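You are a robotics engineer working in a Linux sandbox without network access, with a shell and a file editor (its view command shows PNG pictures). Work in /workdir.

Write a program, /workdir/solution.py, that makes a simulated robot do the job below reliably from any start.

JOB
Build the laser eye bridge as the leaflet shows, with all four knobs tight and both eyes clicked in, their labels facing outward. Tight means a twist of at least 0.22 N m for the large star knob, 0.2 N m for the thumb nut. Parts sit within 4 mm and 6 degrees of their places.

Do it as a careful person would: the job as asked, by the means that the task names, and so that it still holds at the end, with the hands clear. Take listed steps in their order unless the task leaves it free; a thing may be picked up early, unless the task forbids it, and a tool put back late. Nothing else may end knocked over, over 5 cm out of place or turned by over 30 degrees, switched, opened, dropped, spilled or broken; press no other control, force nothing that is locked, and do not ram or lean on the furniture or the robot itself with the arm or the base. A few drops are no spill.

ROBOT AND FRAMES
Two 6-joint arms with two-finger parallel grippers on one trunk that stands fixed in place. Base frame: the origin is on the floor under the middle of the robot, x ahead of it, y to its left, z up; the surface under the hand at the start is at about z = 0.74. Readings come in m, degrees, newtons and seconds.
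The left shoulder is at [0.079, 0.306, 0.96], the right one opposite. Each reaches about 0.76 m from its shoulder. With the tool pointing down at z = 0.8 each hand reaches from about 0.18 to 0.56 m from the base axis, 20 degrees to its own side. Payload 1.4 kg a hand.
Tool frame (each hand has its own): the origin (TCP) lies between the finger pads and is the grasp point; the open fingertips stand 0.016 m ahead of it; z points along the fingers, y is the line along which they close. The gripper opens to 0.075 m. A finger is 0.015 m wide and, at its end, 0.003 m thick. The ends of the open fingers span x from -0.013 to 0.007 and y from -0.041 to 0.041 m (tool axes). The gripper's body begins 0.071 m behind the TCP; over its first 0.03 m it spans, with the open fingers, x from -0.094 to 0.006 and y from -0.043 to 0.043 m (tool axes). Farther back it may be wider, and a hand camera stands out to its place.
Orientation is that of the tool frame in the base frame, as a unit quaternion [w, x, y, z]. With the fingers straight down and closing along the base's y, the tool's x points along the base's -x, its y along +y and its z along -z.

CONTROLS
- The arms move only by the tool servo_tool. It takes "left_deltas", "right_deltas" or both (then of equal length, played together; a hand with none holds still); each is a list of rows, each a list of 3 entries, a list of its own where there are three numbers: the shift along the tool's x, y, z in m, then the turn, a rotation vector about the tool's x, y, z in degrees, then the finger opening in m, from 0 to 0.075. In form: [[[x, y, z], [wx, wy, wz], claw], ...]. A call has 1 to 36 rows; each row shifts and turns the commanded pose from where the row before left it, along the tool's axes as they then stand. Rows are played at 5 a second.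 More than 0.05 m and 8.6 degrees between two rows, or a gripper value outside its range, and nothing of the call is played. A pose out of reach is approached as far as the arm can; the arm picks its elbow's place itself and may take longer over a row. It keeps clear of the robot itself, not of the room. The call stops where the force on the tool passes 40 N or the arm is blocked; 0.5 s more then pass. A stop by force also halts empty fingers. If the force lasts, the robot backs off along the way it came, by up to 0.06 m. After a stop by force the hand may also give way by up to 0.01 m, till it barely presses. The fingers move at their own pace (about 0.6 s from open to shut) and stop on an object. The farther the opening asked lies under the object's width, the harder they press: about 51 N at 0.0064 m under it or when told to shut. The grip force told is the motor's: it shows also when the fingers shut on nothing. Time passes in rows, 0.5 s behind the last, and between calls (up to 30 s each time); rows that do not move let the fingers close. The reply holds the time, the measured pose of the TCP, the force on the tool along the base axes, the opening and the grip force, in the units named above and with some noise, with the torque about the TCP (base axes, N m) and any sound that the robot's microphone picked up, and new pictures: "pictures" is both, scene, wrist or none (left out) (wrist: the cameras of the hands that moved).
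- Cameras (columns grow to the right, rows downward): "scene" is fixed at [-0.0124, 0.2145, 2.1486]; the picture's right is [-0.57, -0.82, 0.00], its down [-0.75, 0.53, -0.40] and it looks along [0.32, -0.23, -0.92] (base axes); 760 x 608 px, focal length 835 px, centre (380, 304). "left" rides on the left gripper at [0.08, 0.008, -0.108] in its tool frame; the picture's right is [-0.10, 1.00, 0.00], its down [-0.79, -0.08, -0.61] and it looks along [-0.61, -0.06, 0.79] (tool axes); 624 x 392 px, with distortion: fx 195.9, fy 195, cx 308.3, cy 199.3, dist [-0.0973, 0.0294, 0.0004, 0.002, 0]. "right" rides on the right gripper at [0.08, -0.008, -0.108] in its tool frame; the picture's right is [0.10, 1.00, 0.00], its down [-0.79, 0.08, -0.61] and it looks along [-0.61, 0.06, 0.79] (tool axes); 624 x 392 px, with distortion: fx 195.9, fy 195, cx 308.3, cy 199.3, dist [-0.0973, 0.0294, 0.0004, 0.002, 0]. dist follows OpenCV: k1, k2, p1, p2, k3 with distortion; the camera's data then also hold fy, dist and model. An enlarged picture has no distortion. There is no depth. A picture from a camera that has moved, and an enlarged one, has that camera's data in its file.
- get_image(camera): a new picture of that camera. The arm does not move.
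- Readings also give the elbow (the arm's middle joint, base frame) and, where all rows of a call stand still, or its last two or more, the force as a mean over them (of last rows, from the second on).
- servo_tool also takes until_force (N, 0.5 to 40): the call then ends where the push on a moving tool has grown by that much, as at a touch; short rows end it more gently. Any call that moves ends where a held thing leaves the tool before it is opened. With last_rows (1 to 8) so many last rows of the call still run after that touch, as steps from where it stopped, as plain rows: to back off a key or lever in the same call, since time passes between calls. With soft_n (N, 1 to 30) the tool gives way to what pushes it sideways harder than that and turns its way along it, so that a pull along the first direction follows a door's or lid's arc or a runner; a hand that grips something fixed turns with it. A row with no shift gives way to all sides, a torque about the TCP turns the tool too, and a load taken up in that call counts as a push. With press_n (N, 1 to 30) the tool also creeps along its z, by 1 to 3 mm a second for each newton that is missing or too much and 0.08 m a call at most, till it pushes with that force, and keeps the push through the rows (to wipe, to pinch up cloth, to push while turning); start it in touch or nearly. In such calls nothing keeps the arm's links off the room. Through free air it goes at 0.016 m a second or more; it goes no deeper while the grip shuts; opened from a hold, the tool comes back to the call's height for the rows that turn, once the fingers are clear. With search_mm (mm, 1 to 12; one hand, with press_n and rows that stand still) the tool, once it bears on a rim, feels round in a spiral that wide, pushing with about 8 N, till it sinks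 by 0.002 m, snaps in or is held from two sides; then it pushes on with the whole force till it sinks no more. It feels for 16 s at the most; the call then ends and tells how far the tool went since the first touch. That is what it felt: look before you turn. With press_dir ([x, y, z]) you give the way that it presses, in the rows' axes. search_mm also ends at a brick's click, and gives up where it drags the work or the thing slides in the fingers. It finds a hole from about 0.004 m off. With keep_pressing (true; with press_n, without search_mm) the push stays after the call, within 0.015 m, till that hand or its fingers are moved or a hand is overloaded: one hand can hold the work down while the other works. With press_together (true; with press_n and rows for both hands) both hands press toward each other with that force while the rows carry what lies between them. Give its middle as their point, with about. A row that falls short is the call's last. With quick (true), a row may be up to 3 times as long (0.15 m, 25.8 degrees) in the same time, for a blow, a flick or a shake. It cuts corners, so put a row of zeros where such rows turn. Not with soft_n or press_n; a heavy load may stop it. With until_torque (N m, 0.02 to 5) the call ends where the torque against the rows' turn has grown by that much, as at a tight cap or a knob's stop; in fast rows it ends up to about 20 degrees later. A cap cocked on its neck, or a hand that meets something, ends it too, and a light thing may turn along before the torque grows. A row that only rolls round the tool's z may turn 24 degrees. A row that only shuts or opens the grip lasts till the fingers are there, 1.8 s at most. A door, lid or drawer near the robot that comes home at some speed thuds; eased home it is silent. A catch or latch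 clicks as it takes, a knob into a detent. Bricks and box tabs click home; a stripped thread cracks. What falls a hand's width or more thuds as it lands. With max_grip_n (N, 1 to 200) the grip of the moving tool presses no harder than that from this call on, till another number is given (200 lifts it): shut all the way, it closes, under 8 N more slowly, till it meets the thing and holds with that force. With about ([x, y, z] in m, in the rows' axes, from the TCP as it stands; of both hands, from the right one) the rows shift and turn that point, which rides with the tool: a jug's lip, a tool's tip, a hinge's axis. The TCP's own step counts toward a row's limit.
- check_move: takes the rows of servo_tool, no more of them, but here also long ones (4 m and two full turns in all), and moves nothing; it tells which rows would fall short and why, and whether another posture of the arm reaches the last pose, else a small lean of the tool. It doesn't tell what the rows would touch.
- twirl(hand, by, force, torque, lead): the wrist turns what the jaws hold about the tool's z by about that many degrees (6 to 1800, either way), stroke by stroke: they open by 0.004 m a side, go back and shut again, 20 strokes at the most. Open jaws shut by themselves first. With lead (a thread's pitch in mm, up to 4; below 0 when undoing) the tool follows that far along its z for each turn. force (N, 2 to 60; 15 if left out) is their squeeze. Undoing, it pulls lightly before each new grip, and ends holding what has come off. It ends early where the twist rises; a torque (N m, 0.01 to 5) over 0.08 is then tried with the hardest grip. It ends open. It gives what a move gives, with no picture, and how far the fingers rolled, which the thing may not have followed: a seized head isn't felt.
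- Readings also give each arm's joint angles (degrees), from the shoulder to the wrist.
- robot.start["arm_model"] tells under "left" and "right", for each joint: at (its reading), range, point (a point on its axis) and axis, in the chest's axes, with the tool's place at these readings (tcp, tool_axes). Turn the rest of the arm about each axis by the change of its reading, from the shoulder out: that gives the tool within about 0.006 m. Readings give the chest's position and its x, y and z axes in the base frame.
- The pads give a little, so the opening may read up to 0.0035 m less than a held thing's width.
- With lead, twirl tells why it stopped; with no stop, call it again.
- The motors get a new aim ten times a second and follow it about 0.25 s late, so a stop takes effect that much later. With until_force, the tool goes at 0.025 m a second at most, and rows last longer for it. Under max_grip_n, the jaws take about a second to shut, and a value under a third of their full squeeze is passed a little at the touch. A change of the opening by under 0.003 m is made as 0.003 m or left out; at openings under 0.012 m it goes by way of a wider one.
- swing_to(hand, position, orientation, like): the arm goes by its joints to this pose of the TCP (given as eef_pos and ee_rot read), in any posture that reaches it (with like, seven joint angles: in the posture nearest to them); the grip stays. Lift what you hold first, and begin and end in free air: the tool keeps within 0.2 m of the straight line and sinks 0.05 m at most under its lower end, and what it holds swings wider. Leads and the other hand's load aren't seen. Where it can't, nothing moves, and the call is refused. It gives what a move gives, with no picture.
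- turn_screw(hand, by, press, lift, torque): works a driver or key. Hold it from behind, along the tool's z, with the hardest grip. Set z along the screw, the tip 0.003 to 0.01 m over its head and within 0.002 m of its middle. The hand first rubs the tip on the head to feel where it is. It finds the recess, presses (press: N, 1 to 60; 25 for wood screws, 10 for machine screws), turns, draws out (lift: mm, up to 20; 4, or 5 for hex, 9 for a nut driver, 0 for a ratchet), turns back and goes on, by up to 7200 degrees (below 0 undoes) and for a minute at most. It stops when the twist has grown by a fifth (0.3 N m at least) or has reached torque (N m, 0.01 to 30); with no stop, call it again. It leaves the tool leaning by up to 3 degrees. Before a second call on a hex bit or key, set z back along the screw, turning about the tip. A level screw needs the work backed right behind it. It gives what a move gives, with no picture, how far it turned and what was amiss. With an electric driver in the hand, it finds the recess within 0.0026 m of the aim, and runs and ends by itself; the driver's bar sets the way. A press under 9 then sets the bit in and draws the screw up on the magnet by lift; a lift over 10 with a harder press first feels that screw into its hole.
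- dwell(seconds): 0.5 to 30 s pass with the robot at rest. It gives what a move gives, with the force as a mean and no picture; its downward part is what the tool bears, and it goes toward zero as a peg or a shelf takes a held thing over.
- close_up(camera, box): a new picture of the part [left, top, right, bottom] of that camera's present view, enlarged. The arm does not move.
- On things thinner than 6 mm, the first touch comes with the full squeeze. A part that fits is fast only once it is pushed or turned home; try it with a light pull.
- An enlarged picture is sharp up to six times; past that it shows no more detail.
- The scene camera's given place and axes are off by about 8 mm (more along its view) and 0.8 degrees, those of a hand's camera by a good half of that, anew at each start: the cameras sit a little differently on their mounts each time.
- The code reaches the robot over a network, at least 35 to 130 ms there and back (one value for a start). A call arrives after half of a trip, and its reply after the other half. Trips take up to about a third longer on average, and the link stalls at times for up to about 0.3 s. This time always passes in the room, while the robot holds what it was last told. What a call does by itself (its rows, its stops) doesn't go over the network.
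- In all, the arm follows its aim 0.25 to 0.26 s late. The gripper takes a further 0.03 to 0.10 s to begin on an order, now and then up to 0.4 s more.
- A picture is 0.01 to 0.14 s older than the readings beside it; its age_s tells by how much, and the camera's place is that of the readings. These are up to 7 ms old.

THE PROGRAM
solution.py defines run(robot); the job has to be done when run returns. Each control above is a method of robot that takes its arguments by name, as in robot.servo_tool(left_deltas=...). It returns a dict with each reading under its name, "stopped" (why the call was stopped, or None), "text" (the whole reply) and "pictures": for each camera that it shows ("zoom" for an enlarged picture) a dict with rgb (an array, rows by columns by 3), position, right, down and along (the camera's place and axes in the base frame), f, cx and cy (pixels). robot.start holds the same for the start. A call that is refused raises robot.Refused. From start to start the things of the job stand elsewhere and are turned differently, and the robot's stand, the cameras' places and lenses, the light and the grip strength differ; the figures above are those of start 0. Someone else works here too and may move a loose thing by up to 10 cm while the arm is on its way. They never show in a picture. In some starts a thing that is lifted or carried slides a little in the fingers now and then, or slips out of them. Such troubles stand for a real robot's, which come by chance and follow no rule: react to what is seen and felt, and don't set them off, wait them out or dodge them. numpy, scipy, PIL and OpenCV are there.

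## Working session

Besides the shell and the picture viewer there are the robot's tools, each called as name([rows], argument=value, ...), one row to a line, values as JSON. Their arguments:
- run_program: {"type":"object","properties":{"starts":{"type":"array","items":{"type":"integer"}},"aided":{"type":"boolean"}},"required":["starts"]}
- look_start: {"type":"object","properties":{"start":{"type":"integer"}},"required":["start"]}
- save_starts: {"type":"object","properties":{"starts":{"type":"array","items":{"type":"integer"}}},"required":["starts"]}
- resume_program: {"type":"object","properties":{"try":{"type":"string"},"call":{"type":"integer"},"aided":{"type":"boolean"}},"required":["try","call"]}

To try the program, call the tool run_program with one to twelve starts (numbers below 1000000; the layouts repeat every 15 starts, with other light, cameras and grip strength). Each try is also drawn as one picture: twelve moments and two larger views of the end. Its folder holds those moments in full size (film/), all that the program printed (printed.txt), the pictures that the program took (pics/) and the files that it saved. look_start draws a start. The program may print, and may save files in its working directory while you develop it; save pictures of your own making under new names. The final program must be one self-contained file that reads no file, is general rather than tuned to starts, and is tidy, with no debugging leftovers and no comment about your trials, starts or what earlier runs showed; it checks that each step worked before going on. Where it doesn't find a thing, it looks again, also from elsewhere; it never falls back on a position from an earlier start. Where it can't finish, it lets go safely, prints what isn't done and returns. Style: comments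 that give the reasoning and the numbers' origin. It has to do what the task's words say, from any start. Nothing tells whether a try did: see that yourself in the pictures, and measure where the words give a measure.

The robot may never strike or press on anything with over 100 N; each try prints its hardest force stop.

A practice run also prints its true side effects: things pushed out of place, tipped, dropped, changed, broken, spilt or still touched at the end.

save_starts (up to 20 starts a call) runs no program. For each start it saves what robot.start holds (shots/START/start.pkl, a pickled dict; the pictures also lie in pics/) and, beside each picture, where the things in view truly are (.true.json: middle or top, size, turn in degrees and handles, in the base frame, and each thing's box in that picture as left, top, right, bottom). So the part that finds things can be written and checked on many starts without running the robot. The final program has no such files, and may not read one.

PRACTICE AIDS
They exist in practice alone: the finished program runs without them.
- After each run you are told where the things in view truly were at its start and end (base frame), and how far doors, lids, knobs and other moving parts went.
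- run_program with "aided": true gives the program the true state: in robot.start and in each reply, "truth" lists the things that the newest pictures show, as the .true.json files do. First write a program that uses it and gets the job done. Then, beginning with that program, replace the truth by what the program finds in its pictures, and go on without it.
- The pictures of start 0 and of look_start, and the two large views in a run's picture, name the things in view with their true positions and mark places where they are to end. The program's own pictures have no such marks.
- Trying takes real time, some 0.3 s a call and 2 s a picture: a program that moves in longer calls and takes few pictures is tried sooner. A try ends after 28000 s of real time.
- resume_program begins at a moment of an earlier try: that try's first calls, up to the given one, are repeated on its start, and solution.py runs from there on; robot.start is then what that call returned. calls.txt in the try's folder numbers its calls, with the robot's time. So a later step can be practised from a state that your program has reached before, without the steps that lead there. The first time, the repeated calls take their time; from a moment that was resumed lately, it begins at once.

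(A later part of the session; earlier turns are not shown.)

View /workdir/leaf.png

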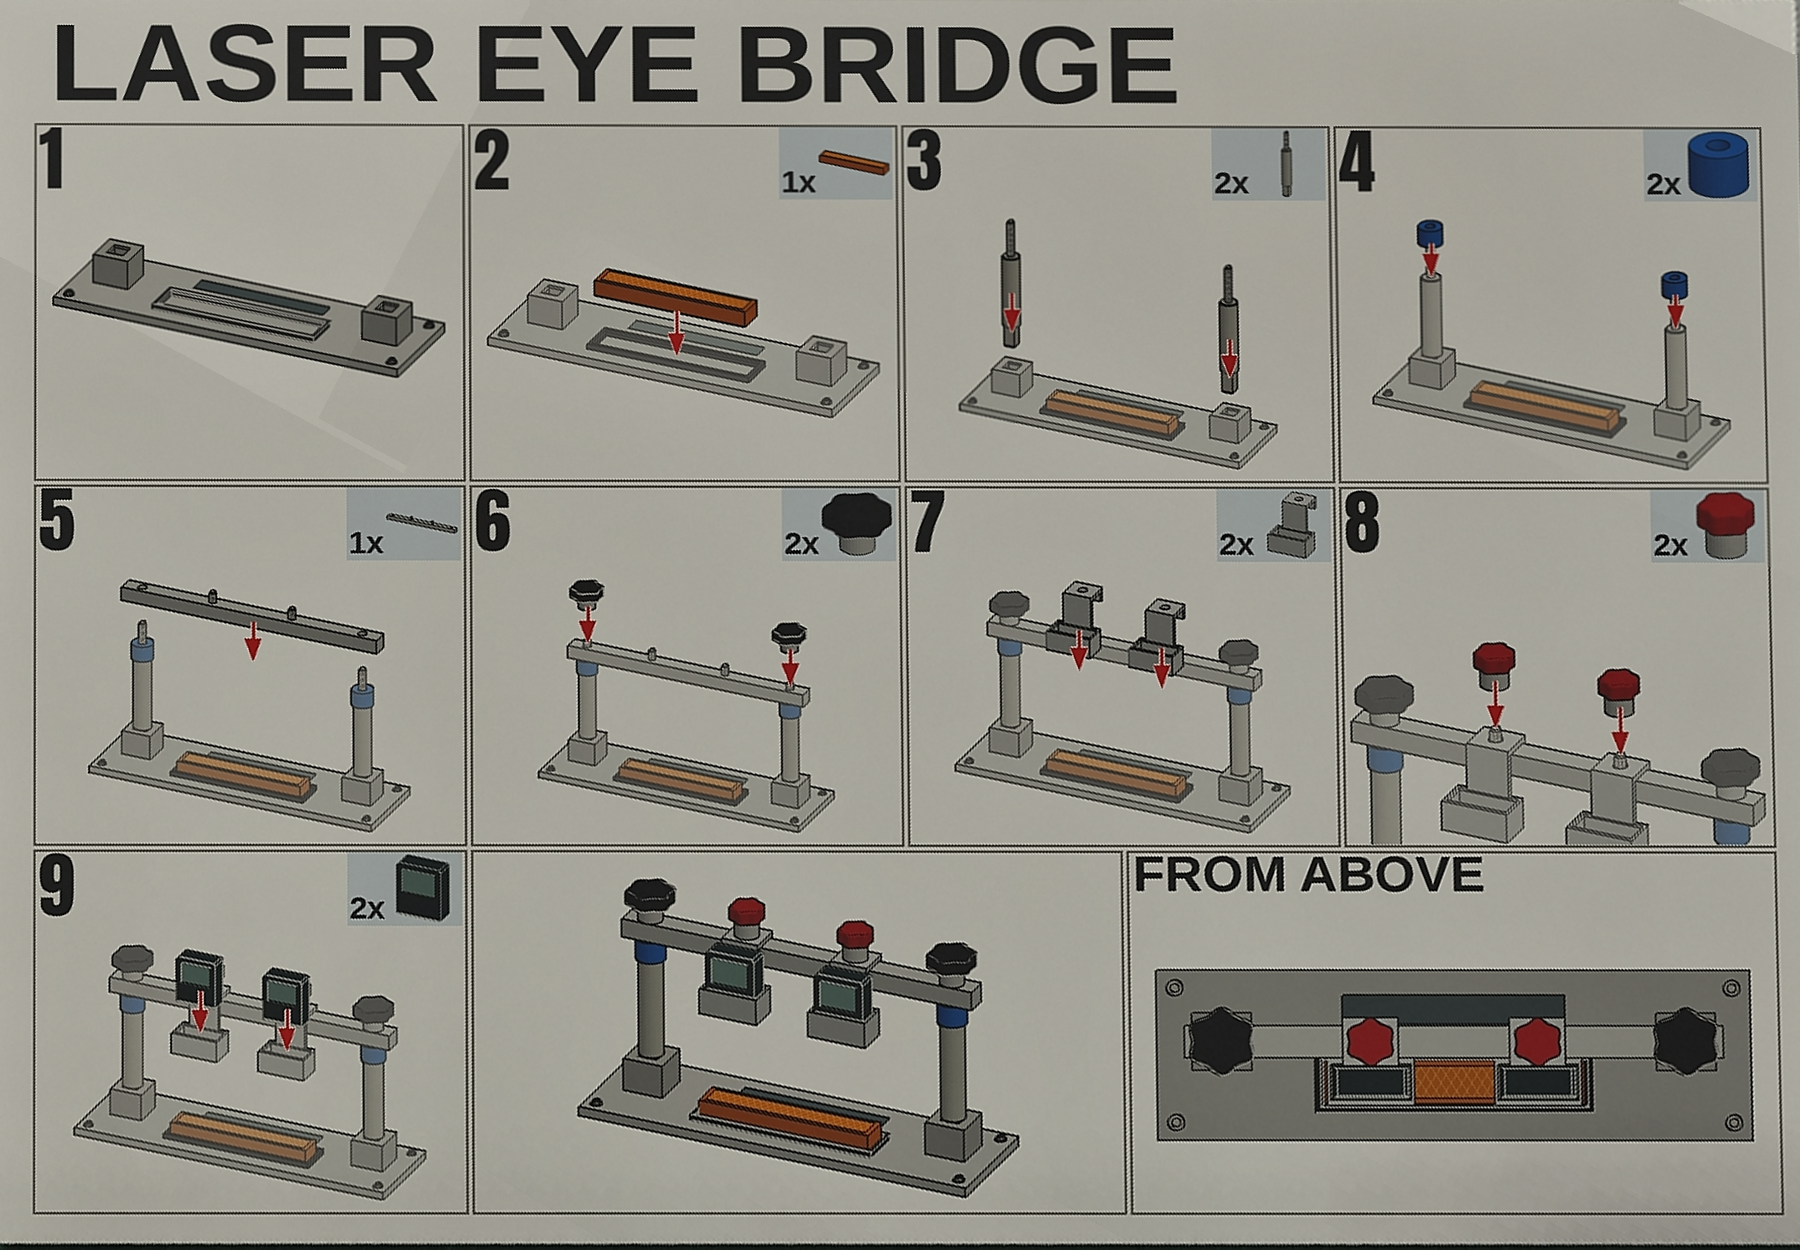

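```bash
cd /workdir; cat src/10_geometry.py src/20_vision.py
```

```text
"""Builds the laser eye bridge that the leaflet shows.

The arms are soft and read their own pose a few degrees wrong, while the parts fit within a
millimetre. So the program works by sight:

1. Each hand looks at its own fingers and at the screwed-down base from several sides. That gives
   the errors of its joints and of its camera's mount.
2. The loose parts are found by colour and measured by laying their outlines on enlarged pictures.
3. For each step of the leaflet a planner picks arm and grasp. Where no single grasp reaches from the
   part to its place, the part is set down on the way and taken anew.
4. Above its place the held part and the place are measured in the same picture, lined up, and
   joined. Each step is checked before the next begins.

Lengths are in metres and angles in radians, except where a table says millimetres or degrees.
"""
import itertools
from collections import namedtuple

import cv2
import numpy as np
from scipy.optimize import least_squares
from scipy.spatial import ConvexHull
from scipy.spatial.transform import Rotation

MM = 1e-3
DEG = np.pi / 180
TABLE = 0.74                    # the table's top, from the task
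UP = np.array([0., 0., 1.])


class Mishap(Exception):
    """Something did not go as planned; the step can be tried again."""


class GiveUp(Exception):
    """The job cannot be finished."""


# ----------------------------------------------------------------------------------------------
# Poses: 4 x 4 matrices, or stacks of them
# ----------------------------------------------------------------------------------------------

def turn(axis, angle):
    """Pose that turns by `angle` about coordinate axis 0, 1 or 2."""
    i, j = (axis + 1) % 3, (axis + 2) % 3
    T = np.zeros(np.shape(angle) + (4, 4))
    T[..., axis, axis] = T[..., 3, 3] = 1
    T[..., i, i] = T[..., j, j] = np.cos(angle)
    T[..., j, i] = np.sin(angle)
    T[..., i, j] = -T[..., j, i]
    return T


def frame(R=np.eye(3), p=(0., 0., 0.)):
    T = np.zeros(np.broadcast_shapes(np.shape(R)[:-2], np.shape(p)[:-1]) + (4, 4))
    T[..., :3, :3], T[..., :3, 3], T[..., 3, 3] = R, p, 1
    return T


def shift(x=0., y=0., z=0.):
    return frame(p=np.stack(np.broadcast_arrays(x, y, z), -1))


def inverse(T):
    R = np.swapaxes(T[..., :3, :3], -1, -2)
    return frame(R, -(R @ T[..., :3, 3:])[..., 0])


def pose_of(x):
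    """Pose from a shift and a rotation vector."""
    return frame(Rotation.from_rotvec(x[..., 3:]).as_matrix(), x[..., :3])


def vector_of(T):
    return np.concatenate([T[..., :3, 3], Rotation.from_matrix(T[..., :3, :3]).as_rotvec()], -1)


def place(T, points):
    return np.asarray(points) @ T[:3, :3].T + T[:3, 3]


def about(point, T):
    """The motion T, carried out about `point` instead of the origin."""
    return frame(p=point) @ T @ frame(p=-np.asarray(point))


def unit(v):
    v = np.asarray(v, float)
    return v / (np.linalg.norm(v, axis=-1, keepdims=True) + 1e-12)


def length(v):
    return np.linalg.norm(v, axis=-1)


def spread(mm, degrees):
    """Six standard deviations of a pose, from one or three numbers each."""
    return np.r_[np.broadcast_to(mm, 3) * MM, np.broadcast_to(degrees, 3) * DEG]


def pointing(azimuth, tilt):
    """Tool with level jaws, its fingers leaning from straight down toward `azimuth`."""
    return turn(2, azimuth) @ turn(1, np.pi - tilt)


# ----------------------------------------------------------------------------------------------
# The arm's chain. Lengths and joint ranges are those of robot.start["arm_model"].
# ----------------------------------------------------------------------------------------------

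SHOULDER_OUT, UPPER_ARM, FOREARM, ELBOW_OUT, WRIST = 0.02, 0.264, 0.245, 0.06, 0.074
WRIST_TO_TCP = np.array([0.044, 0., 0.1663])
ELBOW_STRAIGHT = np.arctan2(ELBOW_OUT, FOREARM)
# Some degrees inside the true ranges, since the command has to lead the joint against friction.
# The elbow stays bent by 12 degrees, which costs 3 mm of reach and keeps it off its singularity;
# folded tighter than 138 degrees it can bring the hand against the shoulder.
JOINT_LOW = np.array([-110, -60, 12 + ELBOW_STRAIGHT / DEG, -84, -84, -114]) * DEG
JOINT_HIGH = np.array([110, 114, 138, 84, 84, 114]) * DEG


def chain(q):
    """Elbow, forearm's end, wrist frame and tool frame, seen from the shoulder."""
    a, b, c = q[..., 1], q[..., 1] + q[..., 2], q[..., 1] + q[..., 2] + q[..., 3]
    out = np.stack([np.cos(q[..., 0]), np.sin(q[..., 0]), 0 * a], -1)

    def step(r, z):
        return out * r[..., None] + UP * z[..., None]

    elbow = step(SHOULDER_OUT + UPPER_ARM * np.sin(a), UPPER_ARM * np.cos(a))
    end = elbow + step(FOREARM * np.sin(b) - ELBOW_OUT * np.cos(b), FOREARM * np.cos(b) + ELBOW_OUT * np.sin(b))
    wrist = frame(p=end + step(WRIST * np.sin(c), WRIST * np.cos(c))) @ turn(2, q[..., 0]) @ turn(1, c)
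    return elbow, end, wrist, wrist @ turn(0, q[..., 4]) @ turn(2, q[..., 5]) @ frame(p=WRIST_TO_TCP)


def joints_for(T):
    """Inverse of `chain`, elbow up. Out of reach, the elbow comes out straight."""
    R = T[..., :3, :3]
    w = T[..., :3, 3] - R @ WRIST_TO_TCP
    heading = np.arctan2(w[..., 1], w[..., 0])
    M = turn(2, -heading)[..., :3, :3] @ R
    pitch = np.arctan2(M[..., 0, 2], M[..., 2, 2]) % (2 * np.pi)
    r = np.hypot(w[..., 0], w[..., 1]) - SHOULDER_OUT - WRIST * np.sin(pitch)
    z = w[..., 2] - WRIST * np.cos(pitch)
    a, b = UPPER_ARM, np.hypot(FOREARM, ELBOW_OUT)
    bend = np.arccos(np.clip((r * r + z * z - a * a - b * b) / (2 * a * b), -1, 1))
    lift = np.arctan2(r, z) - np.arctan2(b * np.sin(bend), a + b * np.cos(bend))
    elbow = bend + ELBOW_STRAIGHT
    return np.stack([heading, lift, elbow, pitch - lift - elbow, -np.arcsin(np.clip(M[..., 1, 2], -1, 1)),
                     np.arctan2(M[..., 1, 0], M[..., 1, 1])], -1)


def room(q):
    """How far the tightest joint is from its limit; negative beyond it."""
    return np.minimum(q - JOINT_LOW, JOINT_HIGH - q).min(-1)


def gravity_load(q):
    """Rough share of the arm's weight that bends each joint, about 1 at full stretch."""
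    a, b, c = q[..., 1], q[..., 1] + q[..., 2], q[..., 1] + q[..., 2] + q[..., 3]
    hand = np.sin(c) * np.cos(q[..., 4])
    elbow = 0.12 * hand + 0.5 * np.sin(b - ELBOW_STRAIGHT)
    return np.stack([0 * a, elbow + 0.8 * np.sin(a), elbow, hand, np.sin(q[..., 4]) * np.cos(c), 0 * a], -1)


def jacobian(pose, q):
    """Change of the shift and the turn of pose(q), in the outer axes, with each joint."""
    T = pose(q + 1e-6 * np.vstack([np.zeros(6), np.eye(6)]))
    turns = Rotation.from_matrix(T[1:, :3, :3] @ T[0, :3, :3].T).as_rotvec()
    return np.hstack([T[1:, :3, 3] - T[0, :3, 3], turns]).T / 1e-6


def difference(goal, T):
    """Shift and turn, in the outer axes, that bring T to goal."""
    return np.r_[goal[:3, 3] - T[:3, 3], Rotation.from_matrix(goal[:3, :3] @ T[:3, :3].T).as_rotvec()]


# ----------------------------------------------------------------------------------------------
# Vision: known outlines are laid on pictures
# ----------------------------------------------------------------------------------------------

def given_pose(picture):
    axes = np.array([picture["right"], picture["down"], picture["along"]]).T
    return frame(Rotation.from_matrix(axes).as_matrix(), picture["position"])


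class View:
    """A picture with its camera's pose. `mask` marks what the robot itself covers."""

    def __init__(self, picture, camera, T):
        self.camera, self.T = camera, T
        self.image = picture["rgb"].astype(np.float32)
        self.size = np.array(self.image.shape[1::-1])
        self.focal = np.array([picture["f"], picture.get("fy", picture["f"])])
        self.centre = np.array([picture["cx"], picture["cy"]]) - 0.5     # pixels count from their middles
        self.dist = np.array(picture["dist"], float) if picture.get("dist") is not None else None
        self.mask = np.zeros(self.image.shape[:2], np.uint8)
        self.grains = {}

    def project(self, points):
        """Pixels and depths of points."""
        v = (np.asarray(points) - self.T[:3, 3]) @ self.T[:3, :3]
        x = np.clip(v[..., :2] / np.maximum(v[..., 2:], MM), -20, 20)
        if self.dist is not None:
            k1, k2, p1, p2 = self.dist[:4]
            a, b = x[..., 0], x[..., 1]
            r = a * a + b * b
            gain = 1 + k1 * np.minimum(r, 6) + k2 * np.minimum(r, 6) ** 2
            x = np.stack([a * gain + 2 * p1 * a * b + p2 * (r + 2 * a * a),
                          b * gain + p1 * (r + 2 * b * b) + 2 * p2 * a * b], -1)
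        return x * self.focal + self.centre, v[..., 2]

    def rays(self, pixels):
        """Directions of sight, scaled to a depth of 1."""
        x = (np.asarray(pixels, float) - self.centre) / self.focal
        if self.dist is not None:
            x = cv2.undistortPointsIter(x.reshape(-1, 1, 2), np.eye(3), self.dist, None, None,
                                        (3, 20, 1e-6)).reshape(x.shape)
        return np.concatenate([x, np.ones_like(x[..., :1])], -1) @ self.T[:3, :3].T

    def at_height(self, pixels, z):
        d = self.rays(pixels)
        return self.T[:3, 3] + d * ((z - self.T[2, 3]) / np.minimum(d[..., 2:], -1e-3))

    def pixels(self, point, size):
        """How many pixels a length spans near a point."""
        return self.focal[0] * size / max(self.project(point)[1], 0.02)

    def sample(self, pixels, image=None):
        grid = np.asarray(pixels, np.float32)
        out = cv2.remap(self.image if image is None else image, grid.reshape(len(grid), -1, 2), None,
                        cv2.INTER_LINEAR, borderMode=cv2.BORDER_REPLICATE)
        return out.reshape(grid.shape[:-1] + out.shape[2:])

    def shows(self, points):
        """Which points lie in the picture and off the mask."""
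        pixels, depth = self.project(points)
        ok = (depth > 0.01) & ((pixels > 3) & (pixels < self.size - 4)).all(-1)
        u, v = pixels[ok].round().astype(int).T
        ok[ok] = self.mask[v, u] == 0
        return ok

    def paint(self, mask, shape, T, grow=0.):
        """Marks in `mask` what the shape covers, and `grow` metres around it."""
        for corners in shape.hulls:
            corners = place(T, corners)
            pixels, depth = self.project(corners)
            if (depth > 0.005).sum() > 2:
                hull = cv2.convexHull(np.clip(pixels[depth > 0.005], -4000, 4000).round().astype(np.int32))
                cv2.fillConvexPoly(mask, hull, 255)
                cv2.polylines(mask, [hull], True, 255, 2 + int(min(2 * self.pixels(corners.mean(0), grow), 200)))

    def paint_balls(self, mask, centres, radii):
        pixels, depth = self.project(centres)
        for p, d, r in zip(pixels, depth, radii):
            if d > 2 * r and np.abs(p).max() < 4000:
                cv2.circle(mask, (int(p[0]), int(p[1])), int(1.2 * self.focal[0] * r / d) + 2, 255, -1)

    def grain(self, step):
        """Edge directions as doubled angles, of even strength, at every step-th pixel."""
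        if step not in self.grains:
            image = cv2.GaussianBlur(self.image, (0, 0), 0.7 * step)
            gx, gy = cv2.Sobel(image, -1, 1, 0) / 8, cv2.Sobel(image, -1, 0, 1) / 8
            power = (gx * gx + gy * gy).sum(2) + (6 / step) ** 2           # weaker slopes are noise
            g = np.dstack([(gx * gx - gy * gy).sum(2), 2 * (gx * gy).sum(2)]) / power[..., None]
            g[self.mask > 0] = 0
            self.grains[step] = cv2.GaussianBlur(g, (0, 0), 0.6 * step)[::step, ::step]
        return self.grains[step]


def rectangle(a, b, z, x=0., y=0.):
    return np.array([[x + i * a / 2, y + j * b / 2, z] for i, j in ((1, -1), (1, 1), (-1, 1), (-1, -1))], float)


def circle(diameter, z, x=0., y=0., lobes=0., n=48):
    """With `lobes`, six waves of that depth are cut into the rim."""
    t = np.arange(n) * 2 * np.pi / n
    r = diameter / 2 - lobes * (1 - np.cos(6 * t)) / 2
    return np.c_[x + r * np.cos(t), y + r * np.sin(t), np.full(n, z)]


DARK = (-1, -1, -1)


class Shape:
    """The edges that a thing shows and the convex pieces that hide them; built in millimetres.

    An edge has the normals of its two faces, a weight as a silhouette, a weight as a crease, and
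    perhaps a tint: the way in which the colour changes on entering the thing.
    """

    def __init__(self):
        self.table = np.zeros((0, 20))
        self.planes, self.hulls = [], []

    def edges(self, a, b, n1, n2, crease=1., tint=(0, 0, 0), weight=1., inward=None):
        inward = -(n1 + n2) if inward is None else inward
        columns = [a * MM, b * MM, n1, n2, unit(inward), unit(tint), np.reshape(crease, (-1, 1)), weight]
        self.table = np.vstack([self.table, np.hstack([c * np.ones((len(a), 1)) for c in columns])])
        return self

    def solid(self, corners):
        hull = ConvexHull(np.asarray(corners) * MM)
        self.planes.append(np.unique(hull.equations.round(6), axis=0))
        self.hulls.append(hull.points[hull.vertices])
        return self

    def loft(self, rings, crease=1., skip=(), solid=True, **look):
        """A body through rings that run counterclockwise, stacked along their normal."""
        V = np.array(rings, float)
        W = np.roll(V, -1, 1)
        sides = unit(np.cross(W[1:] - V[:-1], V[1:] - W[:-1]))
        n = V.shape[1]
        up = unit(np.cross(V[0, n // 4] - V[0, 0], V[0, n // 2] - V[0, 0])) * np.ones((n, 1))
        faces = [-up, *sides, up]

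        def add(a, b, n1, n2):
            self.edges(a, b, n1, n2, crease * ((n1 * n2).sum(1) < 0.6), **look)

        for k in range(len(V)):
            if k not in skip:
                add(V[k], W[k], faces[k], faces[k + 1])
            if k and length(V[k, 0] - V[k - 1, 0]) > 1.5:
                add(V[k - 1], V[k], np.roll(faces[k], 1, 0), faces[k])
        return self.solid(V[:, ::max(1, n // 12)].reshape(-1, 3)) if solid else self

    def block(self, width, y0, y1, z0, z1, x=0., **look):
        return self.loft([rectangle(width, y1 - y0, z, x, (y0 + y1) / 2) for z in (z0, z1)], **look)

    def mark(self, ring, normal=UP, **look):
        """A closed line on a flat face."""
        normal, ahead = np.array(normal, float), np.roll(ring, -1, 0)
        return self.edges(ring, ahead, normal, normal, inward=np.cross(normal, ahead - ring), **look)

    def add(self, other, T):
        R, table = T[:3, :3], other.table.copy()
        table[:, :15] = (table[:, :15].reshape(-1, 5, 3) @ R.T).reshape(-1, 15)
        table[:, :6] += np.tile(T[:3, 3], 2)
        self.table = np.vstack([self.table, table])
        self.planes += [H @ inverse(T) for H in other.planes]
        self.hulls += [place(T, corners) for corners in other.hulls]
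        return self

    def hides(self, points, eye, slack=0.25 * MM):
        """Which lines of sight go deeper than `slack` through one of the pieces."""
        hidden = np.zeros(len(points), bool)
        for H in self.planes:
            a, b = points @ H[:, :3].T + H[:, 3] + slack, H[:, :3] @ eye + H[:, 3] + slack
            near = np.flatnonzero(~((a > 0) & (b > 0)).any(1))
            if len(near):
                a = a[near]
                t = a / (a - b + 1e-15)
                hidden[near] |= np.where(a > 0, t, 0).max(1) < np.where(b > 0, t, 1).min(1)
        return hidden


Outline = namedtuple("Outline", "points pixels normals tint weight")
Fit = namedtuple("Fit", "T quality support covariance")


def outline(shape, T, view, others=(), step=4.):
    """Points every `step` pixels along the edges that the view should show. Normals point inward."""
    E = shape.table
    eye = place(inverse(T), view.T[:3, 3])
    sight = eye - (E[:, 0:3] + E[:, 3:6]) / 2
    front1, front2 = (E[:, 6:9] * sight).sum(1) > 0, (E[:, 9:12] * sight).sum(1) > 0
    rim = (front1 != front2) | (front1 & (E[:, 6:9] == E[:, 9:12]).all(1))
    keep = rim | (front1 & front2 & (E[:, 18] > 0))
    E, rim = E[keep], rim[keep]
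    ends, depth = view.project(place(T, E[:, :6].reshape(-1, 2, 3)))
    count = np.where((depth > 0.01).all(1), np.minimum(length(ends[:, 0] - ends[:, 1]) / step, 250), 0)
    first = np.r_[0, np.cumsum(count)]
    t = np.arange(0.5, first[-1])
    k = np.searchsorted(first, t, "right") - 1
    points = E[k, :3] + (E[k, 3:6] - E[k, :3]) * ((t - first[k]) / count[k])[:, None]
    ok = view.shows(place(T, points))
    ok[ok] = ~shape.hides(points[ok], eye)
    for other, pose in others:
        back = inverse(pose)
        ok[ok] = ~other.hides(place(back @ T, points[ok]), place(back, view.T[:3, 3]), -0.3 * MM)
    points, E, rim = points[ok], E[k[ok]], rim[k[ok]]
    pixels, ahead, inside = view.project(place(T, [points, points + 1e-4 * unit(E[:, 3:6] - E[:, :3]),
                                                   points + 1e-4 * E[:, 12:15]]))[0]
    normals = unit(ahead - pixels)[:, ::-1] * [-1, 1]
    normals *= np.where((normals * (inside - pixels)).sum(1) < 0, -1, 1)[:, None]
    return Outline(points, pixels, normals, E[:, 15:18] * rim[:, None], E[:, 19] * np.where(rim, 1, E[:, 18]))


def nearest_edges(view, line, reach):
    """For each point of an outline: the way along its normal to the likeliest edge, and its clarity."""
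    s = np.arange(-np.ceil(reach) - 2, np.ceil(reach) + 2.01, 0.5)
    across, along = line.normals[:, None, None], line.normals[:, None, None, ::-1] * [1, -1]
    profile = view.sample(line.pixels[:, None, None] + s[:, None, None] * across
                          + np.array([-1.5, 0, 1.5])[:, None] * along).mean(2)
    slope = (profile[:, 4:] + profile[:, 3:-1] - profile[:, 1:-3] - profile[:, :-4]) / 2
    rise = np.where(line.tint.any(1)[:, None], np.maximum((slope * line.tint[:, None]).sum(2), 0), length(slope))
    s, middle = s[3:-3], rise[:, 1:-1]
    peak = (middle >= rise[:, :-2]) & (middle > rise[:, 2:])
    j = np.argmax(peak * np.sqrt(middle) * np.exp(-0.5 * (s / (0.8 * reach)) ** 2), 1)
    i = np.arange(len(j))
    a, b, c = rise[i, j], rise[i, j + 1], rise[i, j + 2]
    offset = s[j] + 0.25 * np.clip((a - c) / np.minimum(a - 2 * b + c, -1e-6), -1, 1)
    return offset, np.clip((b - 5) / 20, 0, 1) * peak[i, j]          # the cameras' grain is under 5 levels


def fit(shape, expected, views, sigma, reach=(6, 4, 3, 2, 1.5), others=(), axes=None, start=None):
    """Moves a shape till its edges lie on the pictures' edges.

    It may stray from `expected` by about `sigma`, counted in `axes` (a frame in the world; if left
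    out, level axes at its origin). Quality is the share of the outline that was found within a pixel.
    """
    axes = frame(p=expected[:3, 3]) if axes is None else axes
    inner = inverse(axes) @ expected
    x = np.zeros(6) if start is None else vector_of(inverse(axes) @ start @ inverse(inner))
    prior = np.diag(sigma ** -2.)
    for span in reach:
        poses = axes @ pose_of(x + 1e-5 * np.vstack([np.zeros(6), np.eye(6)])) @ inner
        rows = []
        for view in views:
            line = outline(shape, poses[0], view, others)
            if len(line.points) > 2:
                moved = view.project(line.points @ np.swapaxes(poses[1:, :3, :3], 1, 2) + poses[1:, None, :3, 3])[0]
                slopes = ((moved - line.pixels) * line.normals).sum(2).T / 1e-5
                rows.append(np.c_[(slopes, *nearest_edges(view, line, span), line.weight)])
        if not rows:
            return Fit(poses[0], 0., 0, np.diag(sigma ** 2))
        rows = np.vstack(rows)
        J, (offset, clarity, weight), step = rows[:, :6], rows[:, 6:].T, np.zeros(6)
        for scale in span / np.arange(1, 5):
            w = clarity * weight / (1 + ((offset - J @ step) / max(scale, 0.35)) ** 2) ** 2 / max(1, span / 2) ** 2
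            H = J.T @ (J * w[:, None]) + prior
            step = np.linalg.solve(H, J.T @ (w * offset) - prior @ x)
        x = x + step
    found = (np.abs(offset - J @ step) < 1) & (clarity > 0)
    return Fit(axes @ pose_of(x) @ inner, (found * weight).sum() / weight.sum(), int(found.sum()), np.linalg.inv(H))


def seek(shape, poses, view, radius, others=(), level=True, step=2):
    """Slides the outline of each pose over the picture by up to `radius` metres; the best come first.

    With `level` the thing keeps its height, otherwise its distance from the camera.
    """
    middle = np.vstack(shape.hulls or [shape.table[:, :3]]).mean(0)
    r = int(min(view.pixels(place(poses[0], middle), radius), 260) / step) + 1
    grain = np.moveaxis(cv2.copyMakeBorder(view.grain(step), r, r + 1, r, r + 1, cv2.BORDER_CONSTANT), 2, 0).copy()
    found = []
    for T in poses:
        line = outline(shape, T, view, others, 2. * step)
        if len(line.points) < 8:
            continue
        some = slice(None, None, 1 + len(line.points) // 150)
        nx, ny = line.normals[some].T
        wanted = (np.c_[nx * nx - ny * ny, 2 * nx * ny] * line.weight[some, None]).tolist()
        score = np.zeros((2 * r + 1, 2 * r + 1), np.float32)
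        for (u, v), (a, b) in zip(np.round(line.pixels[some] / step).astype(int), wanted):
            window = grain[:, v:v + 2 * r + 1, u:u + 2 * r + 1]
            score += a * window[0] + b * window[1]
        v, u = np.unravel_index(score.argmax(), score.shape)
        point = place(T, line.points.mean(0))
        pixel, depth = view.project(point)
        pixel = pixel + step * np.array([u - r, v - r])
        there = view.at_height(pixel, point[2]) if level else view.T[:3, 3] + view.rays(pixel) * depth
        found.append((score.max() / line.weight[some].sum(), frame(p=there - point) @ T))
    return [T for _, T in sorted(found, key=lambda f: -f[0])]


def locate(shape, poses, views, radius, sigma, others=(), level=True, tries=3):
    """Best fit near any of the poses."""
    size = views[0].pixels(poses[0][:3, 3], np.ptp(shape.table[:, :3], axis=0).max())
    step = int(np.clip(size / 70, 1, 3))
    fits = [fit(shape, T, views, sigma, (3 * step, 2 * step + 1, 3, 2, 1.5), others)
            for T in seek(shape, poses, views[0], radius, others, level, step)[:tries]]
    return max(fits, key=lambda f: f.quality, default=Fit(poses[0], 0., 0, np.diag(sigma ** 2)))


def steady_fit(shape, expected, views, sigma, **options):
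    """A fit from a good guess, tried with a short and a long reach, as either may catch a wrong edge."""
    fits = [fit(shape, expected, views, sigma, reach, **options)
            for reach in ((4, 3, 2, 1.5, 1.5), (14, 9, 6, 4, 3, 2, 1.5))]
    return max(fits, key=lambda f: f.quality)
```

```bash
cd /workdir; cat src/30_things.py
```

```text
# ----------------------------------------------------------------------------------------------
# The things, in millimetres, as measured on enlarged pictures. Each has its origin at the middle
# of its foot and stands as in the finished bridge: x along the bar, y away from the eyes, z up.
# ----------------------------------------------------------------------------------------------

SOCKET_X, STUD_X, FRAME_Y, POCKET_Y = 125., 45., -22.5, -22.5
PLATE_TOP, FRAME_TOP, SOCKET_FLOOR, SOCKET_TOP = 8., 12.9, 10., 36.
POST_FOOT, POST_BODY, POST_TOP = 27., 110., 154.
SPACER_TOP, BAR_TOP, BAR_STUD_TOP = 18., 16., 28.5
TAB_BOTTOM, TAB_TOP, POCKET_TOP, POCKET_FLOOR = 54.5, 58., 22.1, 3.

# The middle of a finger's rounded end, in the tool frame. A grasp puts this point on the part.
PINCH = np.array([-1.5, 0., 7.]) * MM


def base_shape():
    shape = Shape().mark(rectangle(319.05, 93.65, PLATE_TOP - 0.6, 0, -7.53), tint=(1, -0.7, 1), weight=0.5)
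    shape.solid(np.vstack([rectangle(319, 93.6, z, 0, -7.53) for z in (0, PLATE_TOP - 0.7)]))
    shape.mark(rectangle(119.8, 15.8, PLATE_TOP, 0, 18.1), tint=DARK)                   # the name plate
    for x in (-SOCKET_X, SOCKET_X):
        shape.block(32, -16, 16, PLATE_TOP, SOCKET_TOP, x).mark(rectangle(15.3, 15.3, SOCKET_TOP, x), weight=0.5)
    outer, inner = (np.array([rectangle(a, b, z, 0, FRAME_Y) for z in (PLATE_TOP, FRAME_TOP)])
                    for a, b in ((149.9, 33.8), (141.5, 25.4)))
    shape.loft(outer, crease=0, tint=DARK, solid=False)
    walls = unit(np.cross(UP, np.roll(inner[0], -1, 0) - inner[0]))
    shape.edges(inner[0], np.roll(inner[0], -1, 0), walls, -UP, 0, DARK)
    shape.edges(inner[1], np.roll(inner[1], -1, 0), walls, UP, 0, DARK)
    for i in range(4):
        shape.solid(np.vstack([outer[:, [i - 1, i]], inner[:, [i - 1, i]]]).reshape(-1, 3))
    return shape


def leaflet_shape():
    """An A3 board that leans back by 34 degrees."""
    back, high = 297 * np.sin(34 * DEG), 297 * np.cos(34 * DEG)
    face = np.array([[-210, 0, 0], [210, 0, 0], [210, back, high], [-210, back, high]])
    foot = rectangle(420, back, 0, 0, back / 2)
    return Shape().mark(face, unit([0, -high, back]), tint=(1, 1, 1)).solid(np.vstack([face, foot]))


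def post_shape():
    shape = Shape().loft([circle(18.9, POST_FOOT), circle(18.9, POST_BODY - 1), circle(17, POST_BODY)], crease=0.3)
    shape.loft([circle(7.6, POST_BODY), circle(7.6, POST_TOP - 1), circle(6, POST_TOP)], 0.3, [0], weight=0.7)
    return shape.loft([rectangle(side, side, z) for side, z in ((8.8, 0), (12, 1.6), (12, POST_FOOT))], skip=[2])


def bar_shape():
    shape = Shape().block(289.9, -8.93, 8.93, 0, BAR_TOP)
    for side in (-1, 1):
        shape.mark(circle(9.9, BAR_TOP, side * SOCKET_X), tint=DARK)
        shape.loft([circle(7.9, z, side * STUD_X) for z in (BAR_TOP, BAR_STUD_TOP)], skip=[0], weight=0.6)
    return shape


def knob_shape(diameter, lobes, tint):
    """A head with six lobes and rounded edges on a bright collar."""
    steps = ((2.3, 14), (0.7, 14.35), (0, 15.15), (0, 24.35), (0.7, 25.15), (2.3, 25.5))
    shape = Shape().loft([circle(diameter - less, z, lobes=lobes, n=72) for less, z in steps], 0, tint=tint)
    return shape.loft([circle(18.9, 0), circle(18.9, 14)], 0, [1], weight=0.5)


def hanger_shape():
    shape = Shape().block(29.7, -13.35, 13.35, TAB_BOTTOM, TAB_TOP).mark(circle(9.9, TAB_TOP))
    shape.block(29.7, 9.7, 13.35, 43.2, TAB_BOTTOM, skip=[1])
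    shape.block(29.7, -13.35, -9.6, POCKET_TOP, TAB_BOTTOM, skip=[0, 1])
    return shape.block(47.2, -35.6, -9.4, 0, POCKET_TOP).mark(rectangle(43.2, 20.2, POCKET_TOP, 0, POCKET_Y))


def eye_shape():
    rings = [rectangle(39.9 - less, 16.9 - less, z) for less, z in ((2.8, 0), (0, 1.4), (0, 48.6), (2.8, 50))]
    return Shape().loft(rings, 0.3, tint=DARK)


def finger_shape(side):
    """Rows: z, back edge, inner and outer face (from the pad's plane), in the tool frame."""
    rows = ((-51.4, -92, .55, 24), (-37.4, -58, .55, 18.2), (-23.4, -39, .55, 12.3), (-11.4, -28, .55, 7.5),
            (0.6, -20.7, .55, 5.5), (11.6, -11.2, .55, 3.5), (14.6, -5.5, .1, 2))
    rings = [rectangle(5.4 - x, outer - inner, z, (5.4 + x) / 2, side * (inner + outer) / 2)
             for z, x, inner, outer in rows]
    shape = Shape().loft(rings, 0, [0], False, tint=DARK)
    for i in (0, 2, 4):
        shape.solid(np.vstack(rings[i:i + 3]))
    return shape.solid(np.vstack([rectangle(108, 27, z, -48, side * 13.5) for z in (-80, -51)]))


FINGERS = {side: finger_shape(side) for side in (-1, 1)}
PALM = Shape().solid(np.vstack([rectangle(100, 90, z, -42) for z in (-105, -60)]))


def hand_shape(width):
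    shape = Shape().add(PALM, np.eye(4))
    for side, finger in FINGERS.items():
        shape.add(finger, shift(y=side * width / 2))
    return shape


def hand_balls(side):
    """Balls that fill the hand: x, y, z and radius, and how far each moves with the opening.

    Those away from the fingertips are a few millimetres too large, as errors of tilt count more there.
    """
    balls = []
    for z, radius, xs in ((14, 1.5, (4.5, -0.5, -5.5)), (10, 2, (4, -3, -10)), (4, 2.6, (3.5, -6, -15.5)),
                          (-3, 3.2, (3, -9, -20)), (-11, 4.2, (2, -11, -24)), (-20, 6, (1, -15, -31)),
                          (-30, 8.5, (-1, -21, -41)), (-42, 11.5, (-3, -26, -47, -66)),
                          (-56, 14, (-5, -32, -59, -86)), (-71, 15, (-5, -33, -61, -89))):
        balls += [(x, sign * radius, z, radius, sign / 2) for x in xs for sign in (-1, 1)]
    balls += [(x, y, -80, 17, 0) for x in (-7, -34, -61, -88) for y in (-29, 0, 29)]          # palm
    balls += [(-44, 0, z, 35, 0) for z in (-105, -135, -165, -195)] + [(-86, 0, -97, 21, 0)]  # body
    balls += [(x, side * 5, -121, 9, 0) for x in (0, 17, 34, 51, 68)]                         # camera's stalk
    balls += [(86 + x, side * 8 + y, -117 + z, 6, 0)                                          # its cube
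              for x, z in ((13, 2), (-2, 13), (-13, -2), (2, -13)) for y in (-9, 9)] + [(86, side * 8, -117, 14, 0)]
    balls = np.array(balls, float)
    return balls[:, :3] * MM, balls[:, 3] * MM, balls[:, 4]


class Obstacles:
    """Boxes, each with a pose, half sizes, a radius for its upright edges and a skin all round."""

    def __init__(self, rows=()):
        self.rows = list(rows)
        self.back = inverse(np.array([row[0] for row in self.rows]).reshape(-1, 4, 4)).astype(np.float32)
        self.sizes = np.array([row[1:] for row in self.rows], np.float32).reshape(-1, 5)

    def distances(self, points, pick=slice(None)):
        back, sizes = self.back[pick], self.sizes[pick]
        flat = points.reshape(-1, 3).astype(np.float32)
        x, y, z = (np.abs(flat @ back[:, i, :3].T + back[:, i, 3]) - sizes[:, i] for i in range(3))
        side = np.hypot(np.maximum(x + sizes[:, 3], 0), np.maximum(y + sizes[:, 3], 0)) - sizes[:, 3]
        return (np.hypot(np.maximum(side, 0), np.maximum(z, 0)) - sizes[:, 4]).reshape(points.shape[:-1] + (-1,))

    def gap(self, centres, radii):
        """Least free space round each set of balls, counted up to 3 cm."""
        middle = centres.reshape(-1, 3).mean(0)
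        near = self.distances(middle) < (length(centres - middle) + radii).max() + 0.03
        if not near.any():
            return np.full(centres.shape[:-2], 0.03)
        return np.minimum((self.distances(centres, near).min(-1) - radii).min(-1), 0.03)


class Kind:
    """What is known about a sort of thing.

    boxes:  (x, y, z0, z1, size in x, size in y, round) that hold it, for keeping clear
    copies: the turns that leave it the same
    grips:  (pinch point, closing direction, width, cost); the hand may come from any side round
            that direction. Costs count against a plain, firm grasp.
    weight: in newtons, from how far the arm sags under it
    """

    def __init__(self, name, colour, shape, boxes, copies=(np.eye(4),), grips=(), weight=0.3):
        self.name, self.colour, self.shape, self.copies = name, colour, shape, np.array(copies)
        self.weight = weight
        self.boxes = [(shift(x * MM, y * MM, (z0 + z1) / 2 * MM), a / 2 * MM, b / 2 * MM, (z1 - z0) / 2 * MM,
                       is_round * a / 2 * MM) for x, y, z0, z1, a, b, is_round in boxes]
        self.corners = np.vstack(shape.hulls)
        volumes = [a * b * c for _, a, b, c, _ in self.boxes]
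        self.middle = np.average([box[0][:3, 3] for box in self.boxes], 0, volumes)
        self.radius = length(self.corners - self.middle).max()
        self.balls = self.fill()
        self.rests = [self.resting(np.eye(4), (0, 0))]
        if grips:
            self.grasps, self.widths, self.costs = self.all_grasps(grips)
            self.rests = self.all_rests()
            self.steady_rests = [T for T in self.rests if self.tipping_angle(T) > 12 * DEG]

    def obstacles(self, T, skin=0.):
        return [(T @ pose, a, b, c, radius, skin) for pose, a, b, c, radius in self.boxes]

    def fill(self):
        """Points on the thing's hull pieces, 12 mm apart at most."""
        points = []
        for pose, a, b, c, radius in self.boxes:
            steps = [np.linspace(-h, h, 2 + int(h / 0.006)) for h in (a, b, c)]
            grid = np.array(list(itertools.product(*steps)))
            if radius:
                grid[:, :2] = unit(grid[:, :2]) * np.minimum(length(grid[:, :2]), radius)[:, None]
            points.append(place(pose, grid))
        return np.vstack(points)

    def all_grasps(self, grips):
        """Tool poses in the thing's frame, every 5 degrees round each grip, where the hand has room."""
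        centres, radii, opens = hand_balls(0)
        body, found = Obstacles(self.obstacles(np.eye(4))), []
        for point, axis, width, cost in grips:
            axis = unit(axis)
            x = unit(np.cross(axis, UP if abs(axis[2]) < 0.9 else [0, 1, 0]))
            start = frame(np.c_[x, axis, np.cross(x, axis)], np.array(point) * MM)
            poses = start @ turn(1, np.arange(0, 360, 5) * DEG) @ frame(p=-PINCH)
            balls = centres + np.outer(opens * (width + 3) * MM, [0, 1, 0])
            free = body.gap(balls @ np.swapaxes(poses[:, :3, :3], 1, 2) + poses[:, None, :3, 3], radii) > 0
            found += [(pose, width * MM, cost) for pose in poses[free]]
        return (np.array(column) for column in zip(*found))

    def all_rests(self):
        """Poses in which it can lie on the table, with its middle over the origin."""
        hull, ups = ConvexHull(self.corners), []
        for corners, plane in zip(hull.points[hull.simplices], hull.equations):
            sides = np.cross(np.roll(corners, -1, 0) - corners, self.middle - corners) @ plane[:3]
            new = all((self.copies[:, :3, :3] @ up @ -plane[:3]).max() < 0.97 for up in ups)
            if new and (sides.min() > -1e-9 or sides.max() < 1e-9):
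                ups.append(-plane[:3])
        return [self.resting(frame(Rotation.align_vectors([UP], [up])[0].as_matrix()), (0, 0))
                for up in sorted(ups, key=lambda up: -up[2])]

    def tipping_angle(self, T):
        corners, middle = place(T, self.corners), place(T, self.middle)
        foot = ConvexHull(corners[corners[:, 2] < TABLE + 0.2 * MM, :2], qhull_options="QJ")
        return np.arctan2(-(foot.equations @ np.r_[middle[:2], 1]).max(), middle[2] - TABLE)

    def resting(self, T, xy):
        """On the table, turned as T and with its middle over xy."""
        R = T[:3, :3]
        return frame(R, np.r_[np.asarray(xy)[:2] - (R @ self.middle)[:2], TABLE - (self.corners @ R[2]).min()])

    def headings(self, T, step):
        """Turns about the upright, in steps, that make T look different."""
        alike = (self.copies[:, :3, :3] @ T[2, :3] @ T[2, :3] > 0.999).sum()
        return np.arange(0, 2 * np.pi / alike - 1e-6, step)


def turns(count):
    return turn(2, np.arange(count) * 2 * np.pi / count)


def level_axis(degrees):
    return np.array([np.cos(degrees * DEG), np.sin(degrees * DEG), 0.])


def both_ways(grips):
    return [(point, sign * np.array(axis), width, cost) for point, axis, width, cost in grips for sign in (1, -1)]


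def knob_kind(name, colour, diameter, lobes, flats, tint):
    return Kind(name, colour, knob_shape(diameter, lobes, tint),
                [(0, 0, 0, 14, 19, 19, True), (0, 0, 14, 26.5, flats + 1, flats + 1, True)], turns(6),
                [((0, 0, 21), Y, flats, 0), ((0, 0, 15), Y, flats, 1)])


X, Y = level_axis(0), level_axis(90)
BASE = Kind("base", "grey", base_shape(),
            [(0, -7.5, 0, PLATE_TOP, 320, 94, False), (0, FRAME_Y, 0, FRAME_TOP, 150, 34, False)]
            + [(x, 0, 0, SOCKET_TOP, 32, 32, False) for x in (-SOCKET_X, SOCKET_X)]
            + [(x, y, 0, 13, 10, 10, True) for x in (-149, 149) for y in (-44, 29)])
# As an obstacle the leaning board is a stair of boxes.
LEAFLET = Kind("leaflet", "grey", leaflet_shape(),
               [(0, 85 + z / 3, z, z + 15, 424, 170 - z / 1.5, False) for z in range(0, 120, 15)]
               + [(0, 125, 120, 250, 424, 90, False)])
RACK_HOLES = [shift(x * MM, 0, 6 * MM) for x in (-30, 30)]
RACK = Kind("rack", "grey", Shape().block(120.5, -30.2, 30.2, 0, 31.3), [(0, 0, 0, 32, 121, 61, False)], turns(2))
# A pinch point 13 mm over the table keeps the fingertips 2 mm off it at any tilt. The strip is
# taken higher, to clear its frame.
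STRIP = Kind("reflector strip", "orange", Shape().block(140, -12.05, 12.05, 0, 15, crease=0.5, tint=(1, -0.3, -0.7)),
             [(0, 0, 0, 15, 140, 24, False)], turns(2),
             [((x, 0, z), Y, 24, abs(x) / 60 + extra) for x in (-55, -35, -18, 0, 18, 35, 55)
              for z, extra in ((16, 0), (13, 0.2), (2, 0.2))]
             + both_ways([((x, y, 7.5), UP, 15, 0.3) for x in (-50, 0, 50) for y in (-4, 4)]))
POST = Kind("post", "grey", post_shape(),
            [(0, 0, 0, POST_FOOT, 12, 12, False), (0, 0, POST_FOOT, POST_BODY, 19, 19, True),
             (0, 0, POST_BODY, POST_TOP, 8, 8, True)], turns(4),
            [((0, 0, 88), level_axis(a), 19, 0) for a in range(0, 90, 10)], 2.2)
SPACER = Kind("spacer", "blue",
              Shape().loft([circle(23, 0), circle(23, SPACER_TOP)], 0.5, tint=(-0.6, -0.4, 1))
              .mark(circle(9, SPACER_TOP), tint=DARK).mark(circle(9, 0)[::-1], -UP, tint=DARK),
              [(0, 0, 0, SPACER_TOP, 23, 23, True)],
              [*turns(36), *turns(36) @ about([0, 0, SPACER_TOP / 2 * MM], turn(0, np.pi))],
              [((0, 0, 13), Y, 23, 0)])
# The bar often lies across the arm's reach, where only its round studs can be gripped.
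BAR = Kind("cross bar", "grey", bar_shape(),
           [(0, 0, 0, BAR_TOP, 290, 18, False)] + [(x, 0, BAR_TOP, BAR_STUD_TOP, 8, 8, True) for x in (-STUD_X, STUD_X)],
           turns(2),
           [((x, 0, 13), Y, 18, abs(x) / 25) for x in (-15, 0, 15)]
           + both_ways([((0, y, 8), UP, 16, 0.3) for y in (-4, 4)])
           + [((STUD_X, 0, BAR_TOP + 12), level_axis(a), 8, 1 + abs(np.sin(a * DEG))) for a in range(0, 360, 10)], 2.2)
STAR_KNOB = knob_kind("star knob", "grey", 37.4, 2.7, 34, DARK)
THUMB_NUT = knob_kind("thumb nut", "red", 26.7, 2., 24.2, (1, -1, -0.5))
HANGER = Kind("hanger", "grey", hanger_shape(),
              [(0, POCKET_Y, 0, POCKET_TOP, 47.2, 26.2, False), (0, -11.5, POCKET_TOP, TAB_TOP, 30, 4, False),
               (0, 0, TAB_BOTTOM, TAB_TOP, 30, 27, False), (0, 11.5, 43, TAB_TOP, 30, 4, False)],
              grips=both_ways([((0, -12, 59), X, 30, 0), ((0, -6, 53), X, 30, 0.2), ((0, 0, 54), Y, 27, 0.2)]
                              + [((0, y, z), X, 47.2, 0.4) for y, z in ((POCKET_Y, 14), (-17, 11), (-28, 11))]
                              + [((x, POCKET_Y, 12), Y, 26.2, 0.6) for x in (-22, 22)]))
EYE = Kind("laser eye", "grey", eye_shape(), [(0, 0, 0, 50, 40, 17, False)],
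           grips=both_ways([((0, y, z), X, 40, 0) for y in (-4.5, 4.5) for z in (7, 25, 43)]
                           + [((x, y, 25), UP, 50, 0.2) for y in (-4.5, 4.5) for x in (-13, 0, 13)]
                           + [((x, 0, z), Y, 17, 0.1) for x, z in ((0, 8), (0, 42), (-12, 25), (12, 25))]))
```

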